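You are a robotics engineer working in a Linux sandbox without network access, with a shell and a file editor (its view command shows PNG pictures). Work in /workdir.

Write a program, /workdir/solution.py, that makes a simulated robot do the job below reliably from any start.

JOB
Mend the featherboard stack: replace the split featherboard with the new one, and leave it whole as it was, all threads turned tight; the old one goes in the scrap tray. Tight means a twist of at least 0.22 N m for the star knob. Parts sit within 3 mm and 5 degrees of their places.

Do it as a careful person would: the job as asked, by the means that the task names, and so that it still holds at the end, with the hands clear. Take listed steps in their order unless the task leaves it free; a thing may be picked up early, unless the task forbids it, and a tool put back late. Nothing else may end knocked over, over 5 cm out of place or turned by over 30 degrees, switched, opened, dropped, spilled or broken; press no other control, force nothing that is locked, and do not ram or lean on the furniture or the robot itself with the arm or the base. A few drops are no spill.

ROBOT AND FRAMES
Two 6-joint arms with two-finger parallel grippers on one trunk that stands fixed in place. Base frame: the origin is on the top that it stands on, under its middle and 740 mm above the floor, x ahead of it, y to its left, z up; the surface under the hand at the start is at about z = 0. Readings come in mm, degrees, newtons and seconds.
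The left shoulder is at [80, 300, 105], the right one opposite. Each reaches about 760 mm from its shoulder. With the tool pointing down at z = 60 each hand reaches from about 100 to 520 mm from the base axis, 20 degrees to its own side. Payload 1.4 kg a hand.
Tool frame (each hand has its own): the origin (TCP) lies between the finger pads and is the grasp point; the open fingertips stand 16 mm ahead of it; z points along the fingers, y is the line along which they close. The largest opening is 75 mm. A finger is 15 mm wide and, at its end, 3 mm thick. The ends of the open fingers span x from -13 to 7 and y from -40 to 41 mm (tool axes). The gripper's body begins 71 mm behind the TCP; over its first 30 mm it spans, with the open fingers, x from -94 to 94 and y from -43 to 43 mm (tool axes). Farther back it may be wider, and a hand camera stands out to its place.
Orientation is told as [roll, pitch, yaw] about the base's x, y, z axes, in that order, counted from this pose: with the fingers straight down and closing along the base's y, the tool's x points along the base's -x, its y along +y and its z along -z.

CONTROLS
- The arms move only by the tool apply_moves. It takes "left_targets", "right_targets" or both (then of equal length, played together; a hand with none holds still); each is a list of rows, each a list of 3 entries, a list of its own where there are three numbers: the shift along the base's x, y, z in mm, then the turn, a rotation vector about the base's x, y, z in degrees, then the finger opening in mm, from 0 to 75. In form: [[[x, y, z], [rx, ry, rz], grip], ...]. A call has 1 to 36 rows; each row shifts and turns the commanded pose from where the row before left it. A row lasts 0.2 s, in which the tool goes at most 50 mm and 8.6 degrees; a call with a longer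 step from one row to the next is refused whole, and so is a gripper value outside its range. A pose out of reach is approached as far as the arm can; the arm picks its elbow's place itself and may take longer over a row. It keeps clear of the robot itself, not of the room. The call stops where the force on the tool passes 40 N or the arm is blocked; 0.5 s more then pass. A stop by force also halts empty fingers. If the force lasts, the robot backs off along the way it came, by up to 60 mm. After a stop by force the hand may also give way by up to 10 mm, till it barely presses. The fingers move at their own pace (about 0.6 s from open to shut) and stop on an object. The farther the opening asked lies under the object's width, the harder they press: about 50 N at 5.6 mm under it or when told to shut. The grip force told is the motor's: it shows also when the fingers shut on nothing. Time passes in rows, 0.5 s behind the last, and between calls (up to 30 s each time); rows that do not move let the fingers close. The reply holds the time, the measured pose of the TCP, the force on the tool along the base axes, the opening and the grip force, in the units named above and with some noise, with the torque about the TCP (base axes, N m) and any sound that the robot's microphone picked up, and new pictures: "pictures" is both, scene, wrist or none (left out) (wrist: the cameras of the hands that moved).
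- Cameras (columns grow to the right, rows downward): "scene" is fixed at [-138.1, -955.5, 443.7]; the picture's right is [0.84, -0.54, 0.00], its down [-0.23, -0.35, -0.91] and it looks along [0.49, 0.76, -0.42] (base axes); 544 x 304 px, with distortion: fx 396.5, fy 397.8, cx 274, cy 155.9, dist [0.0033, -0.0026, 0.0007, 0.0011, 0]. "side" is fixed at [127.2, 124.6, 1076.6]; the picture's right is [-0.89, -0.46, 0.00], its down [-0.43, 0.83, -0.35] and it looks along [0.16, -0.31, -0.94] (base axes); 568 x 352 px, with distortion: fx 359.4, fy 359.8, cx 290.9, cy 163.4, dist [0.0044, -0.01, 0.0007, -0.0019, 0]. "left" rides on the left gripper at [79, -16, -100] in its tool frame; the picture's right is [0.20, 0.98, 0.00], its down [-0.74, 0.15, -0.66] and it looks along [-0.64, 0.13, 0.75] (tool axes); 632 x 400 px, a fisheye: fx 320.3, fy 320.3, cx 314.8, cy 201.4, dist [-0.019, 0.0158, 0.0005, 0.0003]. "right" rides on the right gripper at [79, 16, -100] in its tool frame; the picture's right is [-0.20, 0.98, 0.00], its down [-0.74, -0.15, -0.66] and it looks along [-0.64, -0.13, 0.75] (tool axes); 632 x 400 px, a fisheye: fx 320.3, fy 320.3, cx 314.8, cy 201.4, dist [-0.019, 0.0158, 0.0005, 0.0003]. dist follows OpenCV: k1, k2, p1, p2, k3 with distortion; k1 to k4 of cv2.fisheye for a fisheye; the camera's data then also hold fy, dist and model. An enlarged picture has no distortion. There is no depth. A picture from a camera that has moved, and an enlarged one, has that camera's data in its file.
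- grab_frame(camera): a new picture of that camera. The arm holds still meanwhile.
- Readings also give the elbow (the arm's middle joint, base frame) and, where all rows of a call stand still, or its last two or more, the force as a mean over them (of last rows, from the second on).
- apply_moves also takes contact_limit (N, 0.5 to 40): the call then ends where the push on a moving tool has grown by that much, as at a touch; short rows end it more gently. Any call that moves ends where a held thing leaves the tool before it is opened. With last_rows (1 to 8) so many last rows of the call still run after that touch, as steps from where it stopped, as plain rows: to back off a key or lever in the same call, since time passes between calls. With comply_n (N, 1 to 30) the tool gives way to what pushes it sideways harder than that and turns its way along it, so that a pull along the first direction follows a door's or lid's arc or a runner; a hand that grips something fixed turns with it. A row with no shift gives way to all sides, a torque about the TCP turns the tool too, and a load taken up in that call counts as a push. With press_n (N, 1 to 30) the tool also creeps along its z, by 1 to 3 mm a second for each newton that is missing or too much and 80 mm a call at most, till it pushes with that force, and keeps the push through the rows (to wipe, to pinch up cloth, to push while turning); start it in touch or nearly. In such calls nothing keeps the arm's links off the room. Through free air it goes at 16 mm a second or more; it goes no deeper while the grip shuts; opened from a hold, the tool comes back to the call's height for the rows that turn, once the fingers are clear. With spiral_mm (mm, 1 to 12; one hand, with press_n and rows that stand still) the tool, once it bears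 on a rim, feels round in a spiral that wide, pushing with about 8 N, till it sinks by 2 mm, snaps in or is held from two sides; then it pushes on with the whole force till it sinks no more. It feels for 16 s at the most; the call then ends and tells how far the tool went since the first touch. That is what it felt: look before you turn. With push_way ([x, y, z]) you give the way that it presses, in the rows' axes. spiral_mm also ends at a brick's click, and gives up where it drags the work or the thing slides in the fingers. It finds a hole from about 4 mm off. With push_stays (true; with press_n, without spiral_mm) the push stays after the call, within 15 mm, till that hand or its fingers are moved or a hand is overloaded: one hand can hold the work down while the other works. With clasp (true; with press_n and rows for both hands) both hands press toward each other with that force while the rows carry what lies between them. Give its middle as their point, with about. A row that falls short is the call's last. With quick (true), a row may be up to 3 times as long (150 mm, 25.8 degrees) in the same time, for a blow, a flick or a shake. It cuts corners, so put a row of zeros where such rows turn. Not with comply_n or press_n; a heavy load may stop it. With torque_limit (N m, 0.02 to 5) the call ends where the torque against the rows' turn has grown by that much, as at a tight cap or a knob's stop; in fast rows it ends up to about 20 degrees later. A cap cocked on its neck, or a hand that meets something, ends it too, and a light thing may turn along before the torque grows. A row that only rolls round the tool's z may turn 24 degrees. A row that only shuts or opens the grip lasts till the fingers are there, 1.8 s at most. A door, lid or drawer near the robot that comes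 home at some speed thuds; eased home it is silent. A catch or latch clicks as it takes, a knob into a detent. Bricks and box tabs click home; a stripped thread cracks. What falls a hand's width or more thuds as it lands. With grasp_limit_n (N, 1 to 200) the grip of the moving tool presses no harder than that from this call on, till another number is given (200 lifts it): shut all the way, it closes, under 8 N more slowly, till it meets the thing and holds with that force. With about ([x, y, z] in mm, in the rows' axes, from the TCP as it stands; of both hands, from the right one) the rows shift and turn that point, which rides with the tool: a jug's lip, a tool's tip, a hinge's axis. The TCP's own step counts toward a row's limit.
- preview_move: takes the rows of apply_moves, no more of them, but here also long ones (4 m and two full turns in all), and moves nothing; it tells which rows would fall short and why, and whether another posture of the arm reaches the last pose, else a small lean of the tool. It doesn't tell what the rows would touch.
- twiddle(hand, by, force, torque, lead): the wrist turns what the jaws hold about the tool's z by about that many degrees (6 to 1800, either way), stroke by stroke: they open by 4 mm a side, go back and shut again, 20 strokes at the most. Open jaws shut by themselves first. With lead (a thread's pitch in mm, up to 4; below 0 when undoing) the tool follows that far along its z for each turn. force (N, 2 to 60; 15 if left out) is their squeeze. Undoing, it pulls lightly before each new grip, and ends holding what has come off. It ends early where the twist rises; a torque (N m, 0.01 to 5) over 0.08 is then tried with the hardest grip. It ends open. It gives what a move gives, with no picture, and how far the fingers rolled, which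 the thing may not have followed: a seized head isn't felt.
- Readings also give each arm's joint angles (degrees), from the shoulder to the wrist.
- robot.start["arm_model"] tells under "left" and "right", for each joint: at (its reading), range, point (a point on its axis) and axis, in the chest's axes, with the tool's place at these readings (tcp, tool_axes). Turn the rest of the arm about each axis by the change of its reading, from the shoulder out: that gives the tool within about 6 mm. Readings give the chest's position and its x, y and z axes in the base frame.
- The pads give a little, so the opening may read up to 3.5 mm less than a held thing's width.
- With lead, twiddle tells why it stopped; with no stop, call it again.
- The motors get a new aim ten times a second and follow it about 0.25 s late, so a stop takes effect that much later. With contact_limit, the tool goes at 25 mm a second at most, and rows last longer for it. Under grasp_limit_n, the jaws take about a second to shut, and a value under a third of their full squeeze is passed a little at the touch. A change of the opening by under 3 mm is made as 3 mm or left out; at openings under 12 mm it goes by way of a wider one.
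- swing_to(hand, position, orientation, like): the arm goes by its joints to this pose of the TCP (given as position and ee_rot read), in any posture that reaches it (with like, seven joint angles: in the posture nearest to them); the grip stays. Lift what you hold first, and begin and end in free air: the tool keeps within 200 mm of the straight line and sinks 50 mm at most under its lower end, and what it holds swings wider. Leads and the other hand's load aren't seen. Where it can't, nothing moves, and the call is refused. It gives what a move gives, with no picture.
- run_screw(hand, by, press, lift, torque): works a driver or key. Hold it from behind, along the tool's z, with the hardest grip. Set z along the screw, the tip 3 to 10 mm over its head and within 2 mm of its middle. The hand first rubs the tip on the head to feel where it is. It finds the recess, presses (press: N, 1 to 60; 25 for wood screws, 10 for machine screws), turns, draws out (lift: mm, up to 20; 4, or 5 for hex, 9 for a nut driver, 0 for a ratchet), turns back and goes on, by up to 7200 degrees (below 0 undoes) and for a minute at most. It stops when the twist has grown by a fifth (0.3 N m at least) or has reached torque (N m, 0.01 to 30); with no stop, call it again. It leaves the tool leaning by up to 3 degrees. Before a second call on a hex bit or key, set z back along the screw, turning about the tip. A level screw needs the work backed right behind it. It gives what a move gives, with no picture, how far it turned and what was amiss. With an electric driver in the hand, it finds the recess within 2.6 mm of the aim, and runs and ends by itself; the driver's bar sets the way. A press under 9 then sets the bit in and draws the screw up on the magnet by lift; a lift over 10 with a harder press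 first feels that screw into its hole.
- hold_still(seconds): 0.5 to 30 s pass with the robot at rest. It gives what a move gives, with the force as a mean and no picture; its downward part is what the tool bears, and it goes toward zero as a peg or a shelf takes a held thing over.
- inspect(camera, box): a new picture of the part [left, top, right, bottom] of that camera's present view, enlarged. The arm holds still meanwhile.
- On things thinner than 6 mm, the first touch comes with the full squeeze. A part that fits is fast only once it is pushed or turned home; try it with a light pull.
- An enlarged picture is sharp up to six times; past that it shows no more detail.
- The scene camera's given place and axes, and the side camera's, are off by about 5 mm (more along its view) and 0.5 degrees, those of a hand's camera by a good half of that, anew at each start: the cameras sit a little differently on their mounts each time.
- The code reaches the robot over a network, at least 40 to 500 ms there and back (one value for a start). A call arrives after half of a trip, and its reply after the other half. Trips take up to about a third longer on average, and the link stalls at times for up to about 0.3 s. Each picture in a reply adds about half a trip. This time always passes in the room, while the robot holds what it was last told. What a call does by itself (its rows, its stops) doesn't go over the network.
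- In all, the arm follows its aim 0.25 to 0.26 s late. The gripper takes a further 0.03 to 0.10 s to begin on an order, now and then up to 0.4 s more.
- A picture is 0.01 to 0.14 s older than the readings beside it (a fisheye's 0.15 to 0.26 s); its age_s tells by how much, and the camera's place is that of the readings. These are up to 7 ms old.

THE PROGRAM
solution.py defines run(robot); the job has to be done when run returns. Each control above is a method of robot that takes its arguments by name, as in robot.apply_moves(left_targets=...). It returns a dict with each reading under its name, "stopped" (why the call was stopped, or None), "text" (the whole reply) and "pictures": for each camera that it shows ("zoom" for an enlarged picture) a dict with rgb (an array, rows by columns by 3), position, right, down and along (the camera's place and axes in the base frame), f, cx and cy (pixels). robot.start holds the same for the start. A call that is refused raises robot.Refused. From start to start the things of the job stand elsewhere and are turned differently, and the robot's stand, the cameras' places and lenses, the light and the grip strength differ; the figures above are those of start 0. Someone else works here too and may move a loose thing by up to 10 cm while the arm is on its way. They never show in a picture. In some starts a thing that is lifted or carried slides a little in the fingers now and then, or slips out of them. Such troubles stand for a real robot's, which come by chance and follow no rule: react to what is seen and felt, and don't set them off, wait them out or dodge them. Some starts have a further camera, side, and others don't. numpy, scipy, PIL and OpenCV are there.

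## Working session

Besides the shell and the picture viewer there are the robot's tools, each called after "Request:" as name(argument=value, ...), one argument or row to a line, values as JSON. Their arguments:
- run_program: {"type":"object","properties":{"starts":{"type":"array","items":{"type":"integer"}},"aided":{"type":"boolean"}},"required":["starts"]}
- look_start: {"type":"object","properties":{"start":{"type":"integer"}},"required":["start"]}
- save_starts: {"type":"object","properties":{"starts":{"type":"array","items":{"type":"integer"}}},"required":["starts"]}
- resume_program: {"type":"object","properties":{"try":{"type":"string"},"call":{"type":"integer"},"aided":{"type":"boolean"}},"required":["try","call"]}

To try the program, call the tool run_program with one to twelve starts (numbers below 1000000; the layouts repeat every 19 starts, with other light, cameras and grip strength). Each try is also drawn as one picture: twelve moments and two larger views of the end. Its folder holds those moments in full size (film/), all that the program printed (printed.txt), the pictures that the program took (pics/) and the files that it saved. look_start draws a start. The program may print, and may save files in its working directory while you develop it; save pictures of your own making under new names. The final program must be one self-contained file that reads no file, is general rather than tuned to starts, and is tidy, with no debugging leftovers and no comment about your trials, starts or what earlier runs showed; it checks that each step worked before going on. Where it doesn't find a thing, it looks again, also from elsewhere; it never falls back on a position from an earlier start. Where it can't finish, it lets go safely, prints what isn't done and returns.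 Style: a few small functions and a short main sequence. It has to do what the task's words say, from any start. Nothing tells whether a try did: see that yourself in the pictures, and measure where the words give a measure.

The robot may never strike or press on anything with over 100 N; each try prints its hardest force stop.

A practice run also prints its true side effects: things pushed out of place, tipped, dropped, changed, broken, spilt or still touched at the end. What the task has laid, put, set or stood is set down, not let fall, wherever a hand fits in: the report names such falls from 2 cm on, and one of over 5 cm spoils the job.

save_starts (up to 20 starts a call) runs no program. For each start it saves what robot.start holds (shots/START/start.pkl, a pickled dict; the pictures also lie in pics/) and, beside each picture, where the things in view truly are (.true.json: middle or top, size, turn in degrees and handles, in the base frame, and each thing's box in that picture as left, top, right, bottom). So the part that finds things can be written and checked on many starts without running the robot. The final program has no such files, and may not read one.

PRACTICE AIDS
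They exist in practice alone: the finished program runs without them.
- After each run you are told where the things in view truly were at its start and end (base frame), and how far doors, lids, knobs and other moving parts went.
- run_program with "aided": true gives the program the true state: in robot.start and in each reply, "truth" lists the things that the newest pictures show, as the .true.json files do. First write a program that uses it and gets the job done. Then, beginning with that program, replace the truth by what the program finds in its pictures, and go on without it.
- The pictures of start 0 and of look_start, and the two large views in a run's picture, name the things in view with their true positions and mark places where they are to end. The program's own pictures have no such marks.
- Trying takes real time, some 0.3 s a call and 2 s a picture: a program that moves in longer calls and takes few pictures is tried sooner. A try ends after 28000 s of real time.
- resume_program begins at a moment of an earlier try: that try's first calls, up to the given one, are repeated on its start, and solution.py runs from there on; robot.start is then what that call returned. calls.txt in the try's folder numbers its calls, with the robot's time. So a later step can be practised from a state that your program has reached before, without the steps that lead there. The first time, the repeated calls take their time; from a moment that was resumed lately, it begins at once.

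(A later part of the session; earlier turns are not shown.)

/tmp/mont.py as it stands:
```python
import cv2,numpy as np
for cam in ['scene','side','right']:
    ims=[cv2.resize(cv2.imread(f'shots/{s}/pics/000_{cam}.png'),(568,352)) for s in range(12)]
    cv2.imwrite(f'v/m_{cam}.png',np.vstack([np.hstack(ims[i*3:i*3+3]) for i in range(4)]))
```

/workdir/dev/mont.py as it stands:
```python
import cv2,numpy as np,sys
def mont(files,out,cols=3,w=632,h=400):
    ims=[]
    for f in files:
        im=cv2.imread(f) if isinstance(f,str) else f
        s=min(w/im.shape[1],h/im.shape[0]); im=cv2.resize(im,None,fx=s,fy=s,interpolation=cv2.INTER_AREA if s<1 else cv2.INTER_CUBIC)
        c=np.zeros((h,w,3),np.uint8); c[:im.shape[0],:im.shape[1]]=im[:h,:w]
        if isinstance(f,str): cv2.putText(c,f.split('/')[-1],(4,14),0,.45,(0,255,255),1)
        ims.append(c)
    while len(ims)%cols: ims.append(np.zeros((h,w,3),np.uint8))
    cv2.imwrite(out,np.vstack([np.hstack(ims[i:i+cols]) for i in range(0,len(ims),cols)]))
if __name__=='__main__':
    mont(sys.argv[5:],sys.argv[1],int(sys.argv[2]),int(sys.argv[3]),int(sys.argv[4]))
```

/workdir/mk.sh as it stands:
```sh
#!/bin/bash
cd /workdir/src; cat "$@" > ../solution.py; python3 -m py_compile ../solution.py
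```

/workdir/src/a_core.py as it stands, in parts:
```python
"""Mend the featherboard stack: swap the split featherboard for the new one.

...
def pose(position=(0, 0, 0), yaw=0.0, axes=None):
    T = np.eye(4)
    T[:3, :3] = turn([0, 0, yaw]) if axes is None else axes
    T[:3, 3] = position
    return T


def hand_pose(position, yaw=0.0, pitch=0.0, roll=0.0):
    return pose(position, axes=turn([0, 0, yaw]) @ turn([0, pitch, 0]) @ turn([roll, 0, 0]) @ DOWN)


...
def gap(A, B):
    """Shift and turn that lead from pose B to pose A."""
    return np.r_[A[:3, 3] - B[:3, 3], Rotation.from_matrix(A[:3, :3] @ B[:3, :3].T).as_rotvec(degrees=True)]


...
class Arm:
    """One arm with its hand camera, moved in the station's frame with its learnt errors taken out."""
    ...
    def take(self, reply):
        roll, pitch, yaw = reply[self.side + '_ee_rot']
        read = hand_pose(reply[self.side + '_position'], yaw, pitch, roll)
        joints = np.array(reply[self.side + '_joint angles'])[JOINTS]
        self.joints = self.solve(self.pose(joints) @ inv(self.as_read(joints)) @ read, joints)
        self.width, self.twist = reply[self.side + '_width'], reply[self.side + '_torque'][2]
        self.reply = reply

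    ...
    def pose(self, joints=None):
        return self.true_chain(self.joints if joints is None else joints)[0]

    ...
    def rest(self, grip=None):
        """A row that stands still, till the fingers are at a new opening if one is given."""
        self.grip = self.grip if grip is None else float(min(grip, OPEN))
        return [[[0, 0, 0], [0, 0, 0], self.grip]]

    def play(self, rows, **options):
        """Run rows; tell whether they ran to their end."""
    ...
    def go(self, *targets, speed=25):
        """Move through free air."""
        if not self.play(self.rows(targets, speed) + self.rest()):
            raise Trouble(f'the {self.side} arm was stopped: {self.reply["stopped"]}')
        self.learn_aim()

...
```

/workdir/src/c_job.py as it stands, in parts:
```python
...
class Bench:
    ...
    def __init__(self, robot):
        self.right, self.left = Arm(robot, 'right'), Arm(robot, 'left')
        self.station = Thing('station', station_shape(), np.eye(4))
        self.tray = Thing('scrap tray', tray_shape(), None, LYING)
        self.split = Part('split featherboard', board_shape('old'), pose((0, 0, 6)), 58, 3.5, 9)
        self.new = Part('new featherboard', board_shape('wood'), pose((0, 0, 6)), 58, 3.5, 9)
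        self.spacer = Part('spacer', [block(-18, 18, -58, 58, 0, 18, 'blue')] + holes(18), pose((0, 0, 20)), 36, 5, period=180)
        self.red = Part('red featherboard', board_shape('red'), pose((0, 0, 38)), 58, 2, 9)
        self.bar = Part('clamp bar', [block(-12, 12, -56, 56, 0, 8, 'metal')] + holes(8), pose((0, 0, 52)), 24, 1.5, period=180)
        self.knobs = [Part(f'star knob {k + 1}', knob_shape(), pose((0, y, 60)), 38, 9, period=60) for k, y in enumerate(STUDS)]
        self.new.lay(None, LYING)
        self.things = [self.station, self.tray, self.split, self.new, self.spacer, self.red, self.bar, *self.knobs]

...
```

```bash
cd /workdir; cut -c1-330 runs/008_start0/printed.txt | sed -e 's/featherboard/fb/g; s/star knob/k/g; s/  */ /g' | head -130
```

```text
 fit 1 at [-169.3 -60.5 121.3 0.1 0.2 0. ] moved [0. 0. 0. 0. 0. 0.] [fingers 0.97/112 [ 1.5 -2.2 1.1 0. 0. -0. ]]
 fit 2 at [-169.3 -60.5 121.3 0.1 0.2 0. ] moved [0. 0. 0. 0. 0. 0.] [fingers 0.99/103]
 fit 3 at [-169.3 -60.5 121.3 0.1 0.2 0. ] moved [0. 0. 0. 0. 0. 0.] [fingers 0.99/103]
True [ 77.01349463 17.47461359 -100.70861597]
 fit 4 at [ -7.8 -3.1 138.5 -0.2 1.5 -4.1] moved [0.1 0.1 0.3 0. 0.1 0. ] [station 0.91/447] [scrap tray 0.61/176 [ 0.4 -0.6 0. 0. 0. 1.5]] [split fb 0.91/11] [new fb 0.80/140 [-1.1 0.8 0. 0. 0. 0.1]] [spacer 0.81/32] [red fb 0.94/89] [clamp bar 0.95/56] [k 1 0.48/66] [
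 fit 5 at [ -8.2 -3.3 138.5 -0.2 1.6 -4.2] moved [-0.4 -0.2 0. -0. 0.1 -0. ] [station 0.87/439] [scrap tray 0.72/18 [ 2.1 0.2 0. 0. 0. -1.2]] [split fb 1.00/56] [spacer 0.93/46] [red fb 0.91/89] [clamp bar 0.93/56] [k 1 0.45/64 [-0.6 0.3 -0. -0. -0. -0.1]] [k 2 0.61/61]
 fit 6 at [ -3. -20. 123.1 -59.4 0.3 -0.7] moved [-2.2 0.4 -0.4 -0.1 0.1 0.5] [station 0.84/317] [scrap tray 0.61/28 [ 0.4 -3.1 0. 0. 0. 0.1]] [split fb 0.88/17] [spacer 0.50/2] [red fb 0.74/82] [clamp bar 1.00/19] [k 1 0.59/66 [ 0.5 0.3 -0.1 0. 0. 0. ]] [k 2 0.69/42]
 fit 7 at [ 0. -21.4 123.4 59.1 -0.2 0.3] moved [-0.5 -0.2 -0.3 0.1 0.1 -0.7] [station 0.95/441] [split fb 1.00/2 [-1.4 -0.7 -0. 0. -0. -0.2]] [new fb 1.00/6] [spacer 0.29/14] [red fb 0.92/73] [clamp bar 0.93/40] [k 1 0.54/65 [-0.5 -1. -0.1 0. 0. 0. ]] [k 2 0.62/39
 fit 8 at [ -1.8 -39.1 115.3 -89.2 0.1 -0.2] moved [-0.6 1.4 -0. -0. -0. 0.5] [station 0.88/216] [scrap tray 0.79/34 [-1.6 -0.3 0. 0. 0. -0.1]] [red fb 0.94/54] [clamp bar 1.00/38] [k 1 0.69/68 [ 0.9 0.8 -0.1 0. 0. 0. ]] [k 2 0.73/22]
open [ -0.2 -39.8 88.6 -89.9 -0.1 0.4] lag [0. 0. 0. 0. 0. 0.] w 55.9 F [0.4, 0.4, 0.2] T [-0.01, -0.02, -0.02] t 23.6
shut [ -0.3 -40.5 82.3 -90.4 -0. -0.1] lag [-0.3 -0.5 -2.4 -0. 0.1 -0.4] w 37.7 F [1.3, -0.6, 1.4] T [-0.03, 0.12, 0.01] t 25.8
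pulled [ -1.7 -39.7 83.5 89.7 -0.2 0.1] lag [ -1.7 0.3 -13.9 0.2 0.1 -0.2] w 37.7 F [-1.7, -2.0, -7.1] T [0.03, -0.51, 0.06] t 29.4
open [ -0.3 -40.2 80.7 -90.5 -0.2 -0.4] lag [0. 0. 0. 0. 0. 0.] w 55.5 F [-0.2, 0.4, -0.7] T [0.01, -0.06, 0.02] t 34.0
shut [ -0.3 -39.1 84.9 -89.7 -0. -0. ] lag [-0.3 0.9 -0.4 -0. 0. 0.3] w 37.7 F [-1.7, 0.2, -0.8] T [0.03, -0.35, -0.01] t 36.1
pulled [ -1.7 -40.9 86.2 89.6 0.1 0.7] lag [ -1.7 -0.9 -11.8 -0.1 0.7 -0.3] w 37.7 F [-1.6, -1.4, -9.6] T [-0.09, -0.66, 0.01] t 39.7
open [ 0.5 -39.3 85.8 -89.9 0.2 -0.1] lag [ 0.3 0.4 -0.1 0.1 0.1 0.1] w 55.5 F [0.0, -0.3, 0.1] T [0.0, 0.0, 0.0] t 44.3
shut [ -0.5 -39.4 86.3 -90. 0.1 -0.1] lag [-0.5 0.6 0.4 0.1 0.1 0. ] w 37.7 F [0.1, 0.5, 0.5] T [0.01, 0.09, 0.03] t 46.3
pulled [ -1.4 -40.8 87.5 88.8 0. 1. ] lag [ -1.4 -0.8 -11. -0. 1. -1.2] w 37.7 F [-4.1, -0.7, -8.0] T [-0.07, -0.82, -0.02] t 49.9
open [ 0.6 -39.5 86.9 -90. -0. -0.1] lag [ 0.3 0.3 0.2 -0. 0. 0. ] w 55.5 F [0.3, 0.4, 0.6] T [-0.06, 0.0, 0.01] t 54.5
shut [ -0.2 -39.3 86.8 -90.1 0.1 -0.1] lag [-0.2 0.7 0.2 0.1 0.1 -0. ] w 37.7 F [2.8, -0.7, 1.1] T [0.06, 0.46, 0.04] t 56.5
pulled [ -1.5 -40.9 87.6 88.9 0.2 0.7] lag [ -1.5 -0.9 -11.6 -0.2 0.7 -1. ] w 37.7 F [-1.9, -1.5, -4.0] T [-0.09, -0.87, -0.05] t 60.1
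open [ -0.1 -38.5 87.3 -89.7 0.1 0.1] lag [-0.1 0.7 0. 0. -0. 0.2] w 55.5 F [1.6, -0.8, 0.6] T [0.0, 0.0, 0.02] t 64.9
shut [ -0.2 -39.9 86.8 -90.2 0.1 0.1] lag [-0.2 0.1 -0.3 0.1 -0.1 -0.2] w 37.7 F [0.3, 0.3, 1.0] T [-0.03, 0.01, 0.02] t 66.8
pulled [ -1.5 -40.6 88.2 89.5 0.1 0.5] lag [ -1.5 -0.6 -11.7 -0.1 0.5 -0.4] w 37.7 F [-0.8, -0.7, -9.9] T [-0.1, -0.18, -0.01] t 70.4
open [ 0. -40.7 86.4 -90.2 0.1 -0. ] lag [ 0. -0.4 -0.7 0. 0. -0.1] w 55.5 F [0.1, 0.6, -0.1] T [0.03, -0.03, 0.05] t 75.1
shut [ -0.4 -40.5 87.4 -90.1 0.1 0.1] lag [-0.4 -0.5 -0.4 0.1 -0.1 -0.1] w 37.4 F [0.2, 0.2, 0.0] T [0.0, 0.19, 0.01] t 77.1
pulled [ -1.6 -39.7 88.7 89.2 0. 1. ] lag [ -1.6 0.3 -11.8 -0. 1. -0.8] w 37.4 F [-3.0, -0.9, -9.6] T [-0.01, -0.75, -0.02] t 80.7
open [ -0.2 -40.6 89. -90.3 0.1 0.1] lag [-0.1 -0.3 0.3 0. -0.1 -0.1] w 55.5 F [-0.4, -0.3, 0.2] T [-0.04, 0.03, 0.0] t 85.3
shut [ -0.3 -40.2 89.1 -90.2 0.1 0.1] lag [-0.3 -0.2 0.6 0.1 -0.1 -0.2] w 37.4 F [-0.2, -0.4, -0.3] T [-0.05, 0.01, 0.03] t 87.2
pulled [ -1.6 -40.5 90.4 89.2 0.1 0.6] lag [ -1.6 -0.5 -10.7 -0.1 0.6 -0.7] w 37.4 F [-3.2, 0.5, -9.4] T [-0.11, -0.62, 0.0] t 90.8
open [ 0.5 -39.5 89.7 -89.8 -0. -0.1] lag [ 0.3 0.2 0.3 -0. 0.1 0.1] w 56.6 F [0.9, -0.5, 0.1] T [0.01, -0.01, -0.01] t 95.5
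shut [ -0.3 -40. 89.2 -90.1 -0. -0.1] lag [-0.3 0. 0.2 -0. 0.1 -0.1] w 37.4 F [0.5, 1.4, 1.2] T [0.0, -0.01, -0.04] t 97.4
pulled [ -1.5 -40.9 90.2 89.1 -0.1 0.6] lag [ -1.5 -0.9 -11.5 0.1 0.6 -0.8] w 37.4 F [-2.8, -0.9, -8.2] T [-0.07, -0.6, -0.04] t 101.0
open [ -0.6 -40.9 88.6 -90. -0.1 -0. ] lag [-0.3 -0.4 -0.5 -0.1 0. 0. ] w 56.6 F [2.1, -0.4, -0.2] T [-0.01, -0.05, 0.01] t 105.6
shut [ -0.3 -40.1 89.8 -90.2 -0.1 0.2] lag [-0.3 -0.1 0.2 -0.1 -0.2 -0.2] w 37.4 F [1.5, 0.1, 0.6] T [-0.03, 0.19, 0.01] t 107.7
pulled [ -1.5 -39.5 91.1 89.5 0. 0.5] lag [ -1.5 0.5 -11.3 -0. 0.5 -0.4] w 37.4 F [-2.2, -0.7, -9.1] T [-0.08, -0.51, 0.01] t 111.3
open [ -0.6 -39.8 89.3 -90.2 -0. -0.2] lag [-0.3 0.1 -0.5 -0. 0.1 -0.1] w 56.2 F [0.2, -0.3, -0.8] T [0.02, 0.03, -0.03] t 116.0
shut [ -0.4 -40.1 90.4 -90.3 0.1 0.2] lag [-0.4 -0.1 0.1 0.1 -0.2 -0.3] w 37.4 F [1.7, 0.5, -0.1] T [0.06, 0.52, 0.06] t 117.8
pulled [ -1.2 -40.6 91.3 88.9 0.6 0.8] lag [ -1.2 -0.6 -11.7 -0.5 0.8 -1. ] w 37.4 F [-3.6, -0.8, -7.7] T [-0.13, -0.83, -0.03] t 121.5
open [ 0.8 -40.1 90.5 -90.1 0.1 -0.1] lag [ 0.4 -0. -0.2 0. 0. -0. ] w 56.2 F [1.8, 0.7, -0.7] T [0.0, 0.01, 0.0] t 126.1
shut [ -0.2 -39.9 91.6 -90.1 -0. 0.1] lag [-0.2 0.1 0.6 -0. -0.1 -0.1] w 37.4 F [-1.5, 0.7, 0.2] T [-0.04, -0.14, -0.02] t 128.0
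pulled [ -1.2 -40.3 92.6 89.3 0.2 1.2] lag [ -1.2 -0.3 -11. -0.2 1.2 -0.6] w 37.4 F [-5.8, -2.1, -10.1] T [-0.02, -0.98, 0.03] t 131.6
open [ 0.2 -39.8 90.5 -90.1 0.2 0.3] lag [ 0.1 0.1 -0.5 0.1 -0.1 0. ] w 56.2 F [2.4, -0.1, 0.7] T [0.0, 0.01, -0.01] t 136.3
shut [ -0.2 -39.7 91.5 -90.1 -0.1 0.2] lag [-0.2 0.3 -0.1 -0.1 -0.2 -0.1] w 37.4 F [0.2, 0.1, 0.3] T [0.01, 0.04, -0.03] t 138.3
pulled [ -1.5 -39.9 92.5 89.3 -0.1 0.7] lag [ -1.5 0.1 -11.7 0.1 0.7 -0.6] w 37.0 F [-3.1, -1.1, -10.8] T [-0.09, -0.7, 0.04] t 141.9
open [ 0.4 -38.7 92.1 -89.9 -0. 0. ] lag [ 0.2 0.6 -0.1 -0. -0. 0.1] w 56.2 F [1.8, -0.2, 0.8] T [0.04, 0.0, -0.02] t 146.7
shut [ -0.1 -40.7 92.2 -90.3 -0. 0.1] lag [-0.1 -0.7 -0. -0. -0.1 -0.3] w 37.4 F [1.4, 0.2, -0.1] T [0.03, 0.21, 0.01] t 148.8
pulled [ -2.4 -41.2 103.2 89.6 -0.5 0.9] lag [-2.4 -1.2 -1.6 0.5 0.9 -0.3] w 37.4 F [-0.8, 0.4, -1.6] T [0.02, 0.0, -0.01] t 152.4
 fit 9 at [ -3.6 -40.7 120.7 89.3 -0.5 1.4] moved [-0.1 0. -0.2 0.1 0.1 -0.2] [station 0.85/363] [split fb 0.94/16] [new fb 0.83/70 [ 0.8 -1.4 0. 0. 0. 0. ]] [red fb 0.75/55] [clamp bar 0.78/64 [-0. 0.7 0. -0. -0. -0.1]] [k 2 0.79/53 [-0.2 -0.6 -0.1 -0. -0. 0. ]] [st
 fit 10 at [-70.1 -3.3 52.7 89.6 -0.8 0.8] moved [ 0.6 -0.7 0.2 0. -0.1 0.1] [station 0.46/63] [split fb 1.00/32] [spacer 0.74/31] [red fb 0.96/28] [clamp bar 1.00/32 [ 0.5 -0. 0. -0. -0. 0.1]] [k 2 1.00/1] [k 1 0.27/56 [ 1.9 0.9 0.7 0.1 -0.3 0. ]]
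 fit 11 at [-74.5 -2.4 58.5 89.6 -0.7 1.1] moved [ 0.1 -0.3 0.1 -0. -0. -0. ] [station 0.50/58] [split fb 1.00/31] [spacer 0.79/29 [-0. 0.5 0. -0. 0. 0.1]] [red fb 1.00/25] [clamp bar 1.00/27] [k 1 0.55/64 [-3.2 -2.9 0. 0. 0. -7.2]]
CHECKPOINT k 1 72
 fit 12 at [ -0.3 39.1 115.5 -59.6 0.2 -0.4] moved [-0.1 -0.5 -0.5 -0.1 0.1 0.3] [station 0.84/341] [scrap tray 0.25/8] [split fb 0.73/30 [-0. -0.9 0. -0. 0. 0.3]] [spacer 0.30/10] [red fb 0.70/97 [-0.3 -0.6 0. 0. -0. 0. ]] [clamp bar 0.97/72 [-0.3 -0.8 0. 0. 0. -0.1]] [k 1 0
open [ 0.6 39.5 87.9 -59.8 0.1 -0. ] lag [ 0.3 -0.2 1.5 0. 0. 0. ] w 54.0 F [0.3, 0.3, 0.4] T [-0.03, 0.01, 0.01] t 170.9
shut [ -0.1 40.1 86.1 -59.8 0.1 -0.2] lag [-0.1 0.1 1.2 -0. 0.3 0.1] w 37.7 F [-0.3, -0.3, 0.3] T [0.03, -0.06, 0.0] t 173.0
pulled [ -0.6 40.6 87.9 119.9 -0.6 0.4] lag [-0.6 0.6 -9.6 0.3 0.6 -0.3] w 37.7 F [-2.5, -1.3, -7.1] T [0.33, -0.85, -0.03] t 176.6
open [ 0.4 40. 85.2 -60. -0. -0.4] lag [ 0.2 0. -0.1 -0.1 0.2 -0.1] w 55.5 F [0.3, 0.4, 0.0] T [-0.02, -0.02, 0.04] t 181.2
shut [ 0. 39.6 85.5 -59.9 -0.1 -0.1] lag [ 0. -0.4 -0. -0.1 0.1 -0. ] w 37.7 F [1.4, 0.6, 2.3] T [-0.24, 0.41, 0.03] t 183.0
pulled [ -0.6 39.9 86.9 119.4 -0.4 0.5] lag [ -0.6 -0.1 -11.2 0.1 0.6 -0.8] w 37.7 F [-1.5, -1.8, -8.5] T [0.38, -0.81, -0.02] t 186.6
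open [ 0.4 40.3 86.4 -59.4 0.1 -0.2] lag [ 0.2 0.2 0.1 -0. 0.1 0.2] w 55.5 F [0.9, -0.2, 0.2] T [-0.01, 0.0, 0.0] t 191.2
shut [ -0.4 40.4 86.5 -60. -0. 0.2] lag [-0.4 0.4 0.4 0.1 -0.2 -0.2] w 37.7 F [1.4, 0.8, 1.8] T [-0.12, 0.27, 0.03] t 193.2
pulled [ -0. 38.7 88.1 120.1 -0.4 0.6] lag [ -0. -1.3 -10.6 0.1 0.8 -0. ] w 37.7 F [-3.4, -2.2, -11.3] T [0.26, -0.88, 0.01] t 196.8
open [ -0.8 38.8 86.9 -59.8 0.1 0.1] lag [-0.4 -0.6 0.1 0.1 0. 0. ] w 55.5 F [1.0, 0.1, -0.4] T [0.0, 0.0, -0.01] t 201.5
shut [ 0. 39.7 86.7 -60.1 0. 0.3] lag [ 0. -0.3 -0.1 0.1 -0.2 -0.3] w 37.7 F [0.2, 0.3, -0.5] T [-0.07, 0.19, 0.05] t 203.4
pulled [ -0.8 40.6 88.2 119.6 -0.6 0.7] lag [ -0.8 0.6 -11.1 0.2 0.9 -0.5] w 37.7 F [-0.8, -1.0, -10.1] T [0.05, -0.41, -0.07] t 207.0
open [ -0.6 40.9 87.3 -59.9 -0. 0.1] lag [-0.3 0.4 -0. 0. -0. -0. ] w 55.5 F [0.1, 0.6, 0.3] T [0.04, -0.02, -0.02] t 211.6
shut [ -0.6 40.4 87.2 -59.9 -0. -0. ] lag [-0.6 0.4 -0.2 -0. 0. -0.1] w 37.7 F [-2.2, -0.2, -0.1] T [0.14, -0.31, -0.06] t 213.0
pulled [ 0.1 38.8 88.8 119.4 -0.3 0.7] lag [ 0.1 -1.2 -11.2 -0.1 0.7 -0.7] w 37.7 F [-0.1, -0.9, -10.3] T [0.13, -0.5, -0.04] t 216.7
open [ -0.5 39.9 89. -59.8 -0.1 -0. ] lag [-0.2 -0. 0.5 -0. -0. 0. ] w 55.5 F [-2.1, 0.3, 0.4] T [0.01, -0.03, 0.01] t 221.3
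shut [ -0.3 39.8 89.3 -60. -0.1 -0. ] lag [-0.3 -0.2 1.3 -0.1 -0. -0.1] w 37.7 F [-0.9, 0.0, -0.1] T [0.0, 0.01, 0.0] t 223.2
pulled [ -0.6 40. 91. 119.7 -0.4 0.4] lag [-0.6 0. -9.6 0.2 0.5 -0.5] w 37.7 F [-1.5, -1.2, -7.4] T [0.19, -0.58, 0.0] t 226.8
open [ -0.9 39.8 89.8 -59.9 0. -0. ] lag [-0.5 -0.1 0.6 -0. 0. -0. ] w 55.5 F [0.4, 0.6, 0.8] T [0.01, 0.03, 0.0] t 231.5
shut [ -0.2 40. 89.4 -59.9 0. 0.2] lag [-0.2 -0. 0.8 0.1 -0.1 -0.1] w 37.7 F [-0.2, -0.1, 0.0] T [-0.04, 0.08, 0.02] t 233.4
pulled [ -0.2 39.9 91.1 119.8 -0.3 0.8] lag [ -0.2 -0.1 -10.2 -0.1 0.8 -0.3] w 37.7 F [-3.4, -2.7, -9.2] T [0.38, -0.92, 0.04] t 237.0
open [ 0.2 40.4 88.6 -59.8 -0.2 -0.1] lag [ 0.1 0.2 -0.3 -0.1 0. 0. ] w 55.5 F [2.4, -0.8, -0.1] T [0.03, -0.03, 0.0] t 241.6
shut [ -0.1 39.6 88.5 -59.9 0.1 -0. ] lag [-0.1 -0.4 -0.7 0.1 0.1 -0.1] w 37.4 F [-0.8, 0.3, 0.5] T [-0.06, 0.03, 0.0] t 243.5
pulled [ -0.5 39.6 90.2 119.3 -0.1 0.6] lag [ -0.5 -0.4 -11.7 -0.3 0.6 -0.8] w 37.4 F [-1.6, -1.7, -7.9] T [0.05, -0.51, -0.03] t 247.2
open [ 1.1 39.4 90.7 -59.9 0. 0.1] lag [ 0.6 -0.3 0.4 0. -0. -0. ] w 55.5 F [0.8, -0.1, -0.3] T [0.03, 0.02, 0.02] t 251.8
shut [ 0.1 39.8 90.4 -60.1 -0. -0.1] lag [ 0.1 -0.2 0.5 -0.1 0.1 -0.3] w 37.4 F [0.4, 0.7, 0.3] T [-0.01, -0.03, -0.01] t 253.7
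pulled [ -0.6 40.2 92.1 119.8 -0.4 0.4] lag [ -0.6 0.2 -10.4 0.2 0.5 -0.4] w 37.4 F [-1.1, -1.0, -10.0] T [0.0, -0.34, -0.03] t 257.3
open [ -0.6 40.4 91.8 -59.9 -0. 0.1] lag [-0.3 0.2 0.6 0. -0. -0. ] w 56.6 F [0.8, 0.4, 0.1] T [-0.01, -0.03, 0.0] t 262.0
shut [ -0.2 40.2 91.5 -59.8 0. 0.2] lag [-0.2 0.2 1. 0.1 -0.1 0. ] w 37.4 F [-0.5, 1.1, -0.8] T [-0.05, -0.04, 0.03] t 264.0
pulled [ 0.2 38.8 92.8 119.6 -0.1 0.7] lag [ 0.2 -1.2 -10.3 -0.3 0.6 -0.5] w 37.4 F [-3.0, -1.7, -9.5] T [0.13, -0.69, 0.03] t 267.6
open [ 0.1 39.9 90.8 -60. 0.1 -0.1] lag [ 0.1 -0. -0.2 0. 0.1 -0.1] w 56.6 F [0.1, -0.4, -0.9] T [-0.02, 0.03, -0.01] t 272.2
shut [ -0.1 40.1 91.1 -59.7 -0.1 -0. ] lag [-0.1 0.1 -0. -0.1 -0. 0.1] w 37.4 F [1.8, 0.0, 0.4] T [-0.12, 0.41, 0.07] t 274.1
pulled [ -0.5 40.1 93. 119.8 -0.4 0.5] lag [ -0.5 0.1 -10.7 0.1 0.6 -0.4] w 37.4 F [-1.8, -2.6, -11.1] T [0.12, -0.57, -0.02] t 277.8
open [ 0.4 40. 92.8 -59.9 0.1 0.1] lag [ 0.2 0. 0.5 0.1 -0. -0. ] w 56.2 F [-2.4, 0.0, -0.6] T [0.0, -0.02, 0.0] t 282.4
shut [ 0. 39.5 92.7 -59.9 0. 0.1] lag [ 0. -0.5 0.9 0. -0.1 -0.1] w 37.4 F [-1.0, 1.0, 1.1] T [0.0, 0.08, 0.0] t 284.4
pulled [ -0.4 39.6 94.2 119.9 -0.5 0.4] lag [ -0.4 -0.4 -10.2 0.2 0.6 -0.3] w 37.4 F [-0.9, -2.2, -6.6] T [0.06, -0.35, -0.03] t 288.0
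open [ -0.4 40.1 92. -59.6 0. -0. ] lag [-0.2 0. -0.2 0. 0. 0.1] w 56.2 F [1.3, 0.0, -0.3] T [-0.01, 0.01, 0.01] t 292.6
shut [ 0.3 39.2 92.1 -60.1 -0.1 -0. ] lag [ 0.3 -0.8 -0.3 -0.1 -0. -0.2] w 37.4 F [2.2, 0.8, 0.7] T [-0.11, 0.27, 0.01] t 294.5
pulled [ -1.6 40.1 103.2 119.8 -0.6 0.5] lag [-1.6 0.1 -1.8 0.3 0.7 -0.4] w 37.4 F [-0.2, -0.8, -0.7] T [0.02, 0.01, 0.03] t 298.1
 fit 13 at [ -2.2 39.4 123.4 119.3 -0.8 0.9] moved [-0.7 -1. -0. -0. 0.1 -0.4] [station 0.92/192] [new fb 0.69/108 [0.2 1.4 0. 0. 0. 0.2]] [spacer 0.00/2] [red fb 0.89/74] [clamp bar 0.89/97 [-0.3 0.6 0. 0. -0. -0.1]] [k 1 0.54/68 [ 0.2 -1.2 0. 0. 0. -0.7]] [k 2 0.33/45
 fit 14 at [-69.9 59.3 52.4 119.6 -0.9 0.7] moved [ 0.9 -0.5 -0.6 -0. 0. 0. ] [station 0.91/34] [split fb 0.97/30] [new fb 0.97/32 [0.9 0.5 0. 0. 0. 0. ]] [spacer 0.09/23] [red fb 0.86/36] [clamp bar 0.69/32] [k 1 0.69/42 [-0.8 0.3 0. 0. 0. -0.3]] [k 2 0.32/44]
 fit 15 at [-75.1 58.3 53.9 119.4 -0.5 0.7] moved [-0.1 -0.3 -0.4 -0.1 0.1 0. ] [station 0.92/36] [split fb 1.00/30] [new fb 0.81/42 [-1.5 0. 0. 0. 0. -0.4]] [spacer 0.57/23] [red fb 0.97/33] [clamp bar 0.75/20] [k 1 0.79/39] [k 2 0.45/65 [-0.7 -1.4 0. 0. 0. -4.
CHECKPOINT k 2 134
 fit 16 at [ -0.5 5.1 113.6 90.6 -0.2 -0.6] moved [-0.6 2.7 1.2 0.2 -0.1 0.3] [station 0.79/321] [new fb 0.74/105 [ 0.1 -1.3 0. 0. 0. 0.2]] [red fb 0.91/97 [ 0.2 -0.6 0. 0. -0. 0.1]] [clamp bar 0.90/129] [k 1 0.57/70 [ 0.6 -1. 0. 0. 0. -0.5]] [k 2 0.62/63 [-0.2 -1
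 fit 17 at [ 1.2 -0. 69.8 89.8 0. -0.3] moved [ 0.4 -0.6 0.2 -0. -0. -0.1] [station 0.79/237] [split fb 1.00/2 [ 0.2 -0.5 -0. 0. 0. 0.2]] [new fb 1.00/26] [red fb 0.84/57] [clamp bar 0.63/134] [k 1 0.59/66] [k 2 0.58/45 [-0.5 0.9 0. 0. 0. 0.8]]
 fit 18 at [-0.8 -1.3 95.2 89.9 0.4 0.7] moved [-0.1 0.1 -0.2 -0. 0. 0. ] [station 0.82/296] [new fb 0.84/68] [red fb 0.93/55 [ 0.1 -0.7 0. -0. -0. -0.1]] [k 1 0.59/71] [k 2 0.66/64 [ 0.3 -0.9 0. 0. 0. -1.7]] [clamp bar 0.58/118 [ 0.9 -0.1 -1.2 0.1 1. -0.2]]
 fit 19 at [ -75.6 -111.4 39.8 90.1 -0.7 0.6] moved [-0.6 0.4 -0.2 0. 0.1 -0. ] [station 0.57/63] [split fb 0.87/30] [spacer 0.40/10] [red fb 0.83/6 [-0.2 0.6 0.1 -0. 0. -0.1]] [k 1 0.87/23 [-1.5 0.6 0. 0. 0. 0.7]] [clamp bar 0.52/121]
 fit 20 at [ -66.3 -112.3 51.8 89.8 -0.8 -0.1] moved [-0.1 -0.1 0.7 0. -0.1 0. ] [station 0.80/144] [split fb 0.91/33] [clamp bar 0.67/165 [0.6 1.9 0. 0. 0. 0.2]] [k 1 0.83/35]
CHECKPOINT clamp bar 153
 fit 21 at [ 9.4 1.6 98.1 89.7 -0.4 -0.4] moved [ 0.4 -0.8 -0.4 0. -0. -0.3] [station 0.80/356] [new fb 0.85/88 [ 0.5 0.4 0. 0. 0. -0.1]] [red fb 0.86/155 [ 0. 0.7 0.1 -0. -0. -0. ]] [clamp bar 1.00/5] [k 1 0.54/68 [ 1.5 -0.6 0. 0. 0. -0.8]] [k 2 0.73/37 [0.1 0.8 0. 0. 
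 fit 22 at [10.3 0.6 56. 90.2 0.1 0. ] moved [ 0. 1.1 -0. 0.1 0. 0.2] [station 0.74/244] [split fb 0.00/2 [-0. 0.8 0. -0. 0. -0.3]] [red fb 0.73/166] [clamp bar 0.71/7] [k 1 0.39/38 [-0.5 -0.2 0. 0. 0. 0. ]] [k 2 0.78/18 [-0.6 0.5 0. 0. 0. 0.2]]
 fit 23 at [ 8.4 0. 94.7 90.2 0.1 1. ] moved [ 0.4 -0.2 -0.5 -0. -0.1 -0. ] [station 0.77/195] [split fb 0.60/5 [-0.2 -0.7 -0. 0. -0. -0.1]] [new fb 0.81/58 [-0.1 0.7 0. 0. 0. 0.1]] [clamp bar 1.00/8 [ 0.2 -0.6 0. 0. 0. -0.1]] [k 1 0.55/67] [k 2 0.64/50 [ 0.6 -0.5 0. 
 fit 24 at [-152.1 91.3 41.9 90. 0.2 -0.1] moved [ 0.3 -0. 0.3 0.1 -0.1 -0. ] [new fb 1.00/3 [-0.1 -1.3 0. 0. 0. -0.3]] [k 2 0.52/33 [-1.7 3.5 0. 0. 0. -0.8]] [red fb 0.60/161]
 fit 25 at [-148.9 87.5 50.3 90. 0.8 -0. ] moved [-0.1 -0.3 -1.9 -0.2 0.1 0. ] [new fb 0.81/26 [-2. 1.3 0. 0. 0. -0.2]] [red fb 0.69/189] [k 2 0.52/42 [-0.7 -1.6 0. 0. 0. 1. ]]
CHECKPOINT red fb 168
 fit 26 at [-1.5 2.3 87.3 90.4 -0.2 -0.1] moved [-0.1 0.6 1.9 0. -0.2 0.1] [station 0.84/385] [split fb 0.72/103] [new fb 0.85/71 [ 1.9 -1.8 0. 0. 0. 0. ]] [spacer 0.91/135] [red fb 1.00/34 [ 1.1 -1.3 0. 0. 0. 0.1]] [clamp bar 1.00/10] [k 1 0.56/71] [k 2 0.55/38 
 fit 27 at [ 0.1 -0. 40.7 89.9 -0.3 0. ] moved [ 0.1 -0.5 0. 0. 0.1 -0. ] [station 0.76/250] [split fb 0.71/83] [spacer 0.71/156] [clamp bar 1.00/9 [0.9 0.1 0. 0. 0. 0.3]] [k 1 0.45/44] [k 2 0.74/27 [-0.2 0.2 0. 0. 0. 0.6]]
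 fit 28 at [-1.9 -1.2 96.6 89.8 0.3 0.9] moved [ 0.2 -0.1 -0.1 -0. -0.1 -0. ] [station 0.85/309] [split fb 0.65/17] [new fb 0.78/50] [red fb 0.98/55 [-0.5 -0.4 0. 0. 0. -0. ]] [clamp bar 0.93/14 [ 0.4 -1. 0. 0. 0. 0. ]] [k 1 0.60/72] [k 2 0.67/64 [ 0.2 -1.1 0. 0.
 fit 29 at [-149.3 -60.6 42.7 89.7 0.1 0.7] moved [-0.2 -0.1 -0.2 -0. 0.1 -0. ] [station 0.65/40] [split fb 1.00/18] [red fb 0.66/41 [0.3 1. 0. 0. 0. 0.6]] [clamp bar 0.54/74] [k 1 0.87/23 [-0.4 1.4 0. 0. 0. -1.6]] [spacer 0.61/140]
 fit 30 at [-151.6 -59.9 51.1 89.7 0.4 0.3] moved [ 0.4 0.2 -1.2 0.1 -0.2 0. ] [station 0.68/34] [split fb 1.00/16] [spacer 0.68/170 [ 0.9 -0.2 0. 0. 0. -0. ]] [red fb 0.73/96 [ 0.7 -0.7 0. 0. 0. -0.8]] [clamp bar 0.57/77] [k 1 0.79/14 [ 0.7 0.3 0. 0. 0. -0. ]]
CHECKPOINT spacer 183
 fit 31 at [ 8. -2.7 65.1 -90.1 -0.2 -0.3] moved [-0.1 -0.4 0.6 -0. 0. -0.1] [station 0.77/368] [split fb 0.68/139] [spacer 1.00/16] [clamp bar 0.78/91 [ 1.7 1.2 0. 0. 0. -0.7]] [k 1 0.64/66 [1. 0.3 0. 0. 0. 2. ]] [k 2 0.21/19 [-2.1 0.8 0. 0. 0. -0.6]]
 fit 32 at [ 9. -1. 25.4 -89.9 -0.1 -0.2] moved [ 0.4 -0.3 -0.2 -0.1 -0. -0. ] [station 0.77/269] [split fb 0.54/160] [clamp bar 1.00/11 [ 0.5 -0. 0. 0. 0. 0.8]] [k 1 0.61/23 [-1.4 -0.5 0. 0. 0. 0.2]]
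 fit 33 at [ 7.8 0.7 99.7 -89.8 -0.5 -0.4] moved [-0.2 -0.1 0.4 -0. 0.1 -0. ] [station 0.82/265] [scrap tray 0.50/14 [-1.3 0.7 0. 0. 0. 1.8]] [spacer 0.89/88] [clamp bar 0.94/33 [-1.1 -0. 0. 0. 0. -0.6]] [k 1 0.82/49 [ 1. 0.4 0. 0. 0. -0.1]] [k 2 0.38/29 [ 0.1 1.4 0. 0. 0. 
 fit 34 at [ -1.1 -290.4 51. -90. -1.1 0.3] moved [ 1.3 1. -0.3 0.1 0. 0.1] [station 0.73/11] [scrap tray 0.96/51 [-1.7 -2.6 0. 0. 0. -0.2]] [split fb 0.65/170]
 fit 35 at [ -2.9 -290.4 52.4 -89.5 -0.7 -0.1] moved [ 0. -0.2 -0. -0. -0. -0. ] [station 0.70/10] [scrap tray 0.66/67 [-2.6 -0.5 0. 0. 0. 0.2]] [split fb 0.38/192 [-3.2 0.1 0. 0. 0. -0.2]]
 fit 36 at [ 0.2 -2. 113. 89.3 -0.3 0.1] moved [-0. -0.5 -0.2 0.1 0.1 -0.3] [station 0.89/582] [new fb 0.74/132 [-0. -0.6 0. 0. 0. -0.1]] [red fb 1.00/32] [clamp bar 0.92/12 [-1.5 -1.4 0. 0. 0. 1.2]] [k 1 0.56/72 [ 0.1 -1.4 0. 0. 0. -0.8]] [k 2 0.80/35 [0.3 0.9 
 fit 37 at [ -1.8 0.6 110.7 1. -0.3 -0.2] moved [-0. 0.7 0.5 -0. -0.1 0.4] [station 0.90/676] [clamp bar 0.67/73 [-0.5 -1.9 0. 0. 0. 1.2]] [k 1 1.00/27 [-1. 0.6 0. 0. 0. 0.5]] [k 2 1.00/12 [-0.9 -0.2 0. 0. 0. -2.3]]
 fit 38 at [ 0.1 -1. 109.2 -89.7 0. -0.2] moved [-0.1 -0.8 -0.1 -0. 0.1 0. ] [station 0.87/487] [scrap tray 0.48/46 [-0.5 4.9 0. 0. 0. 0.2]] [split fb 0.67/6 [-0.5 0.4 0. 0. 0. 0.3]] [spacer 0.97/62] [clamp bar 0.59/155 [0.5 1.4 0. 0. 0. 0.1]] [k 1 0.66/64 [1.1 0.7 0. 0. 0. 0. ]
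 fit 39 at [ 20.7 38.8 103.4 44.4 -0.2 -0. ] moved [ 0.5 -0.4 -0.2 -0. 0. -0.3] [station 0.84/543] [new fb 0.76/37 [1.1 0.6 0. 0. 0. 0.7]] [k 2 0.50/28 [-0.1 -0.2 0. 0. 0. -2.4]]
 fit 40 at [ 19.8 -36.7 96.6 -44.2 0.6 -0.2] moved [ 0.3 1.1 -0.4 -0. 0. 0.3] [station 0.90/553] [scrap tray 0.75/12 [ 0.1 -1.9 0. 0. 0. 0.1]] [split fb 0.50/10] [clamp bar 0.69/108 [ 0. -1.6 0. 0. 0. -0.5]] [k 1 0.57/14 [ 0.1 -0.5 0. 0. 0. -0.3]]
 fit 41 at [ 50.3 -43.1 100.8 -0.7 -0.4 0.3] moved [ 0.1 -0.8 0.1 0. -0. -0.3] [station 0.87/581]
 fit 42 at [50.1 40.1 99.2 -0. -0.3 0.4] moved [ 0.2 -0.2 -0.1 0. -0. 0.1] [station 0.82/622]
CHECKPOINT apart 216
```

View /workdir/runs/008_start0/film.png

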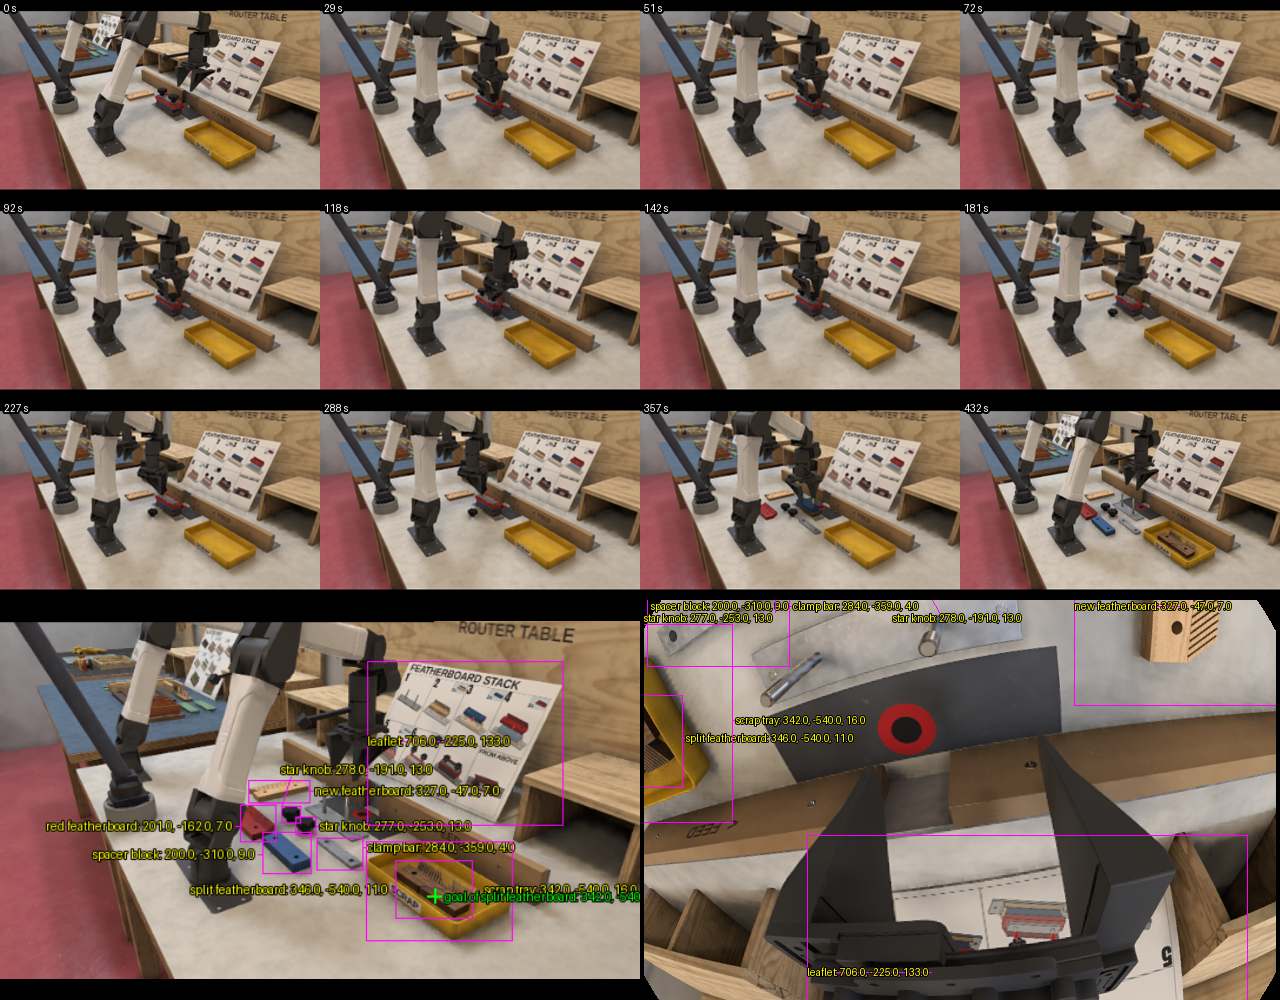

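```bash
cd /workdir; cat > src/x5.py <<'E'
def run(robot):
    arm = Arm(robot, 'right')
    A, B, C = hand_pose((330, -250, 125), 90), hand_pose((250, -350, 70), 90), hand_pose((250, -350, 125), 90)
    arm.go(A)
    def report(tag, T):
        out = [gap(arm.pose(), T)[:3].round(1)]
        for k in range(3):
            arm.take(robot.hold_still(seconds=0.5)); out.append(gap(arm.pose(), T)[:3].round(1))
        print(tag, *out, arm.reply['right_contact_force'])
    for speed, ease in ((25, 0), (25, 1), (12, 0), (25, 2), (6, 0)):
        for way in ((C, B), (C, A), (C,), (A,)):
            rows = arm.rows(way, speed)
            if ease:
                last = rows.pop()
                rows += [[list(np.array(last[0]) * f), list(np.array(last[1]) * f), 75] for f in ((0.6, 0.3, 0.1) if ease == 1 else (.4, .28, .18, .1, .04))]
            arm.play(rows + arm.rest()); report(f'{speed} {ease}', way[-1])
E
./mk.sh a_core.py x5.py z_dbg.py;  python3 dev/mont.py v/a.png 3 632 632 runs/008_start0/fit0{36,37,39,40,18,34}.jpg
```

```text
(no output)
```

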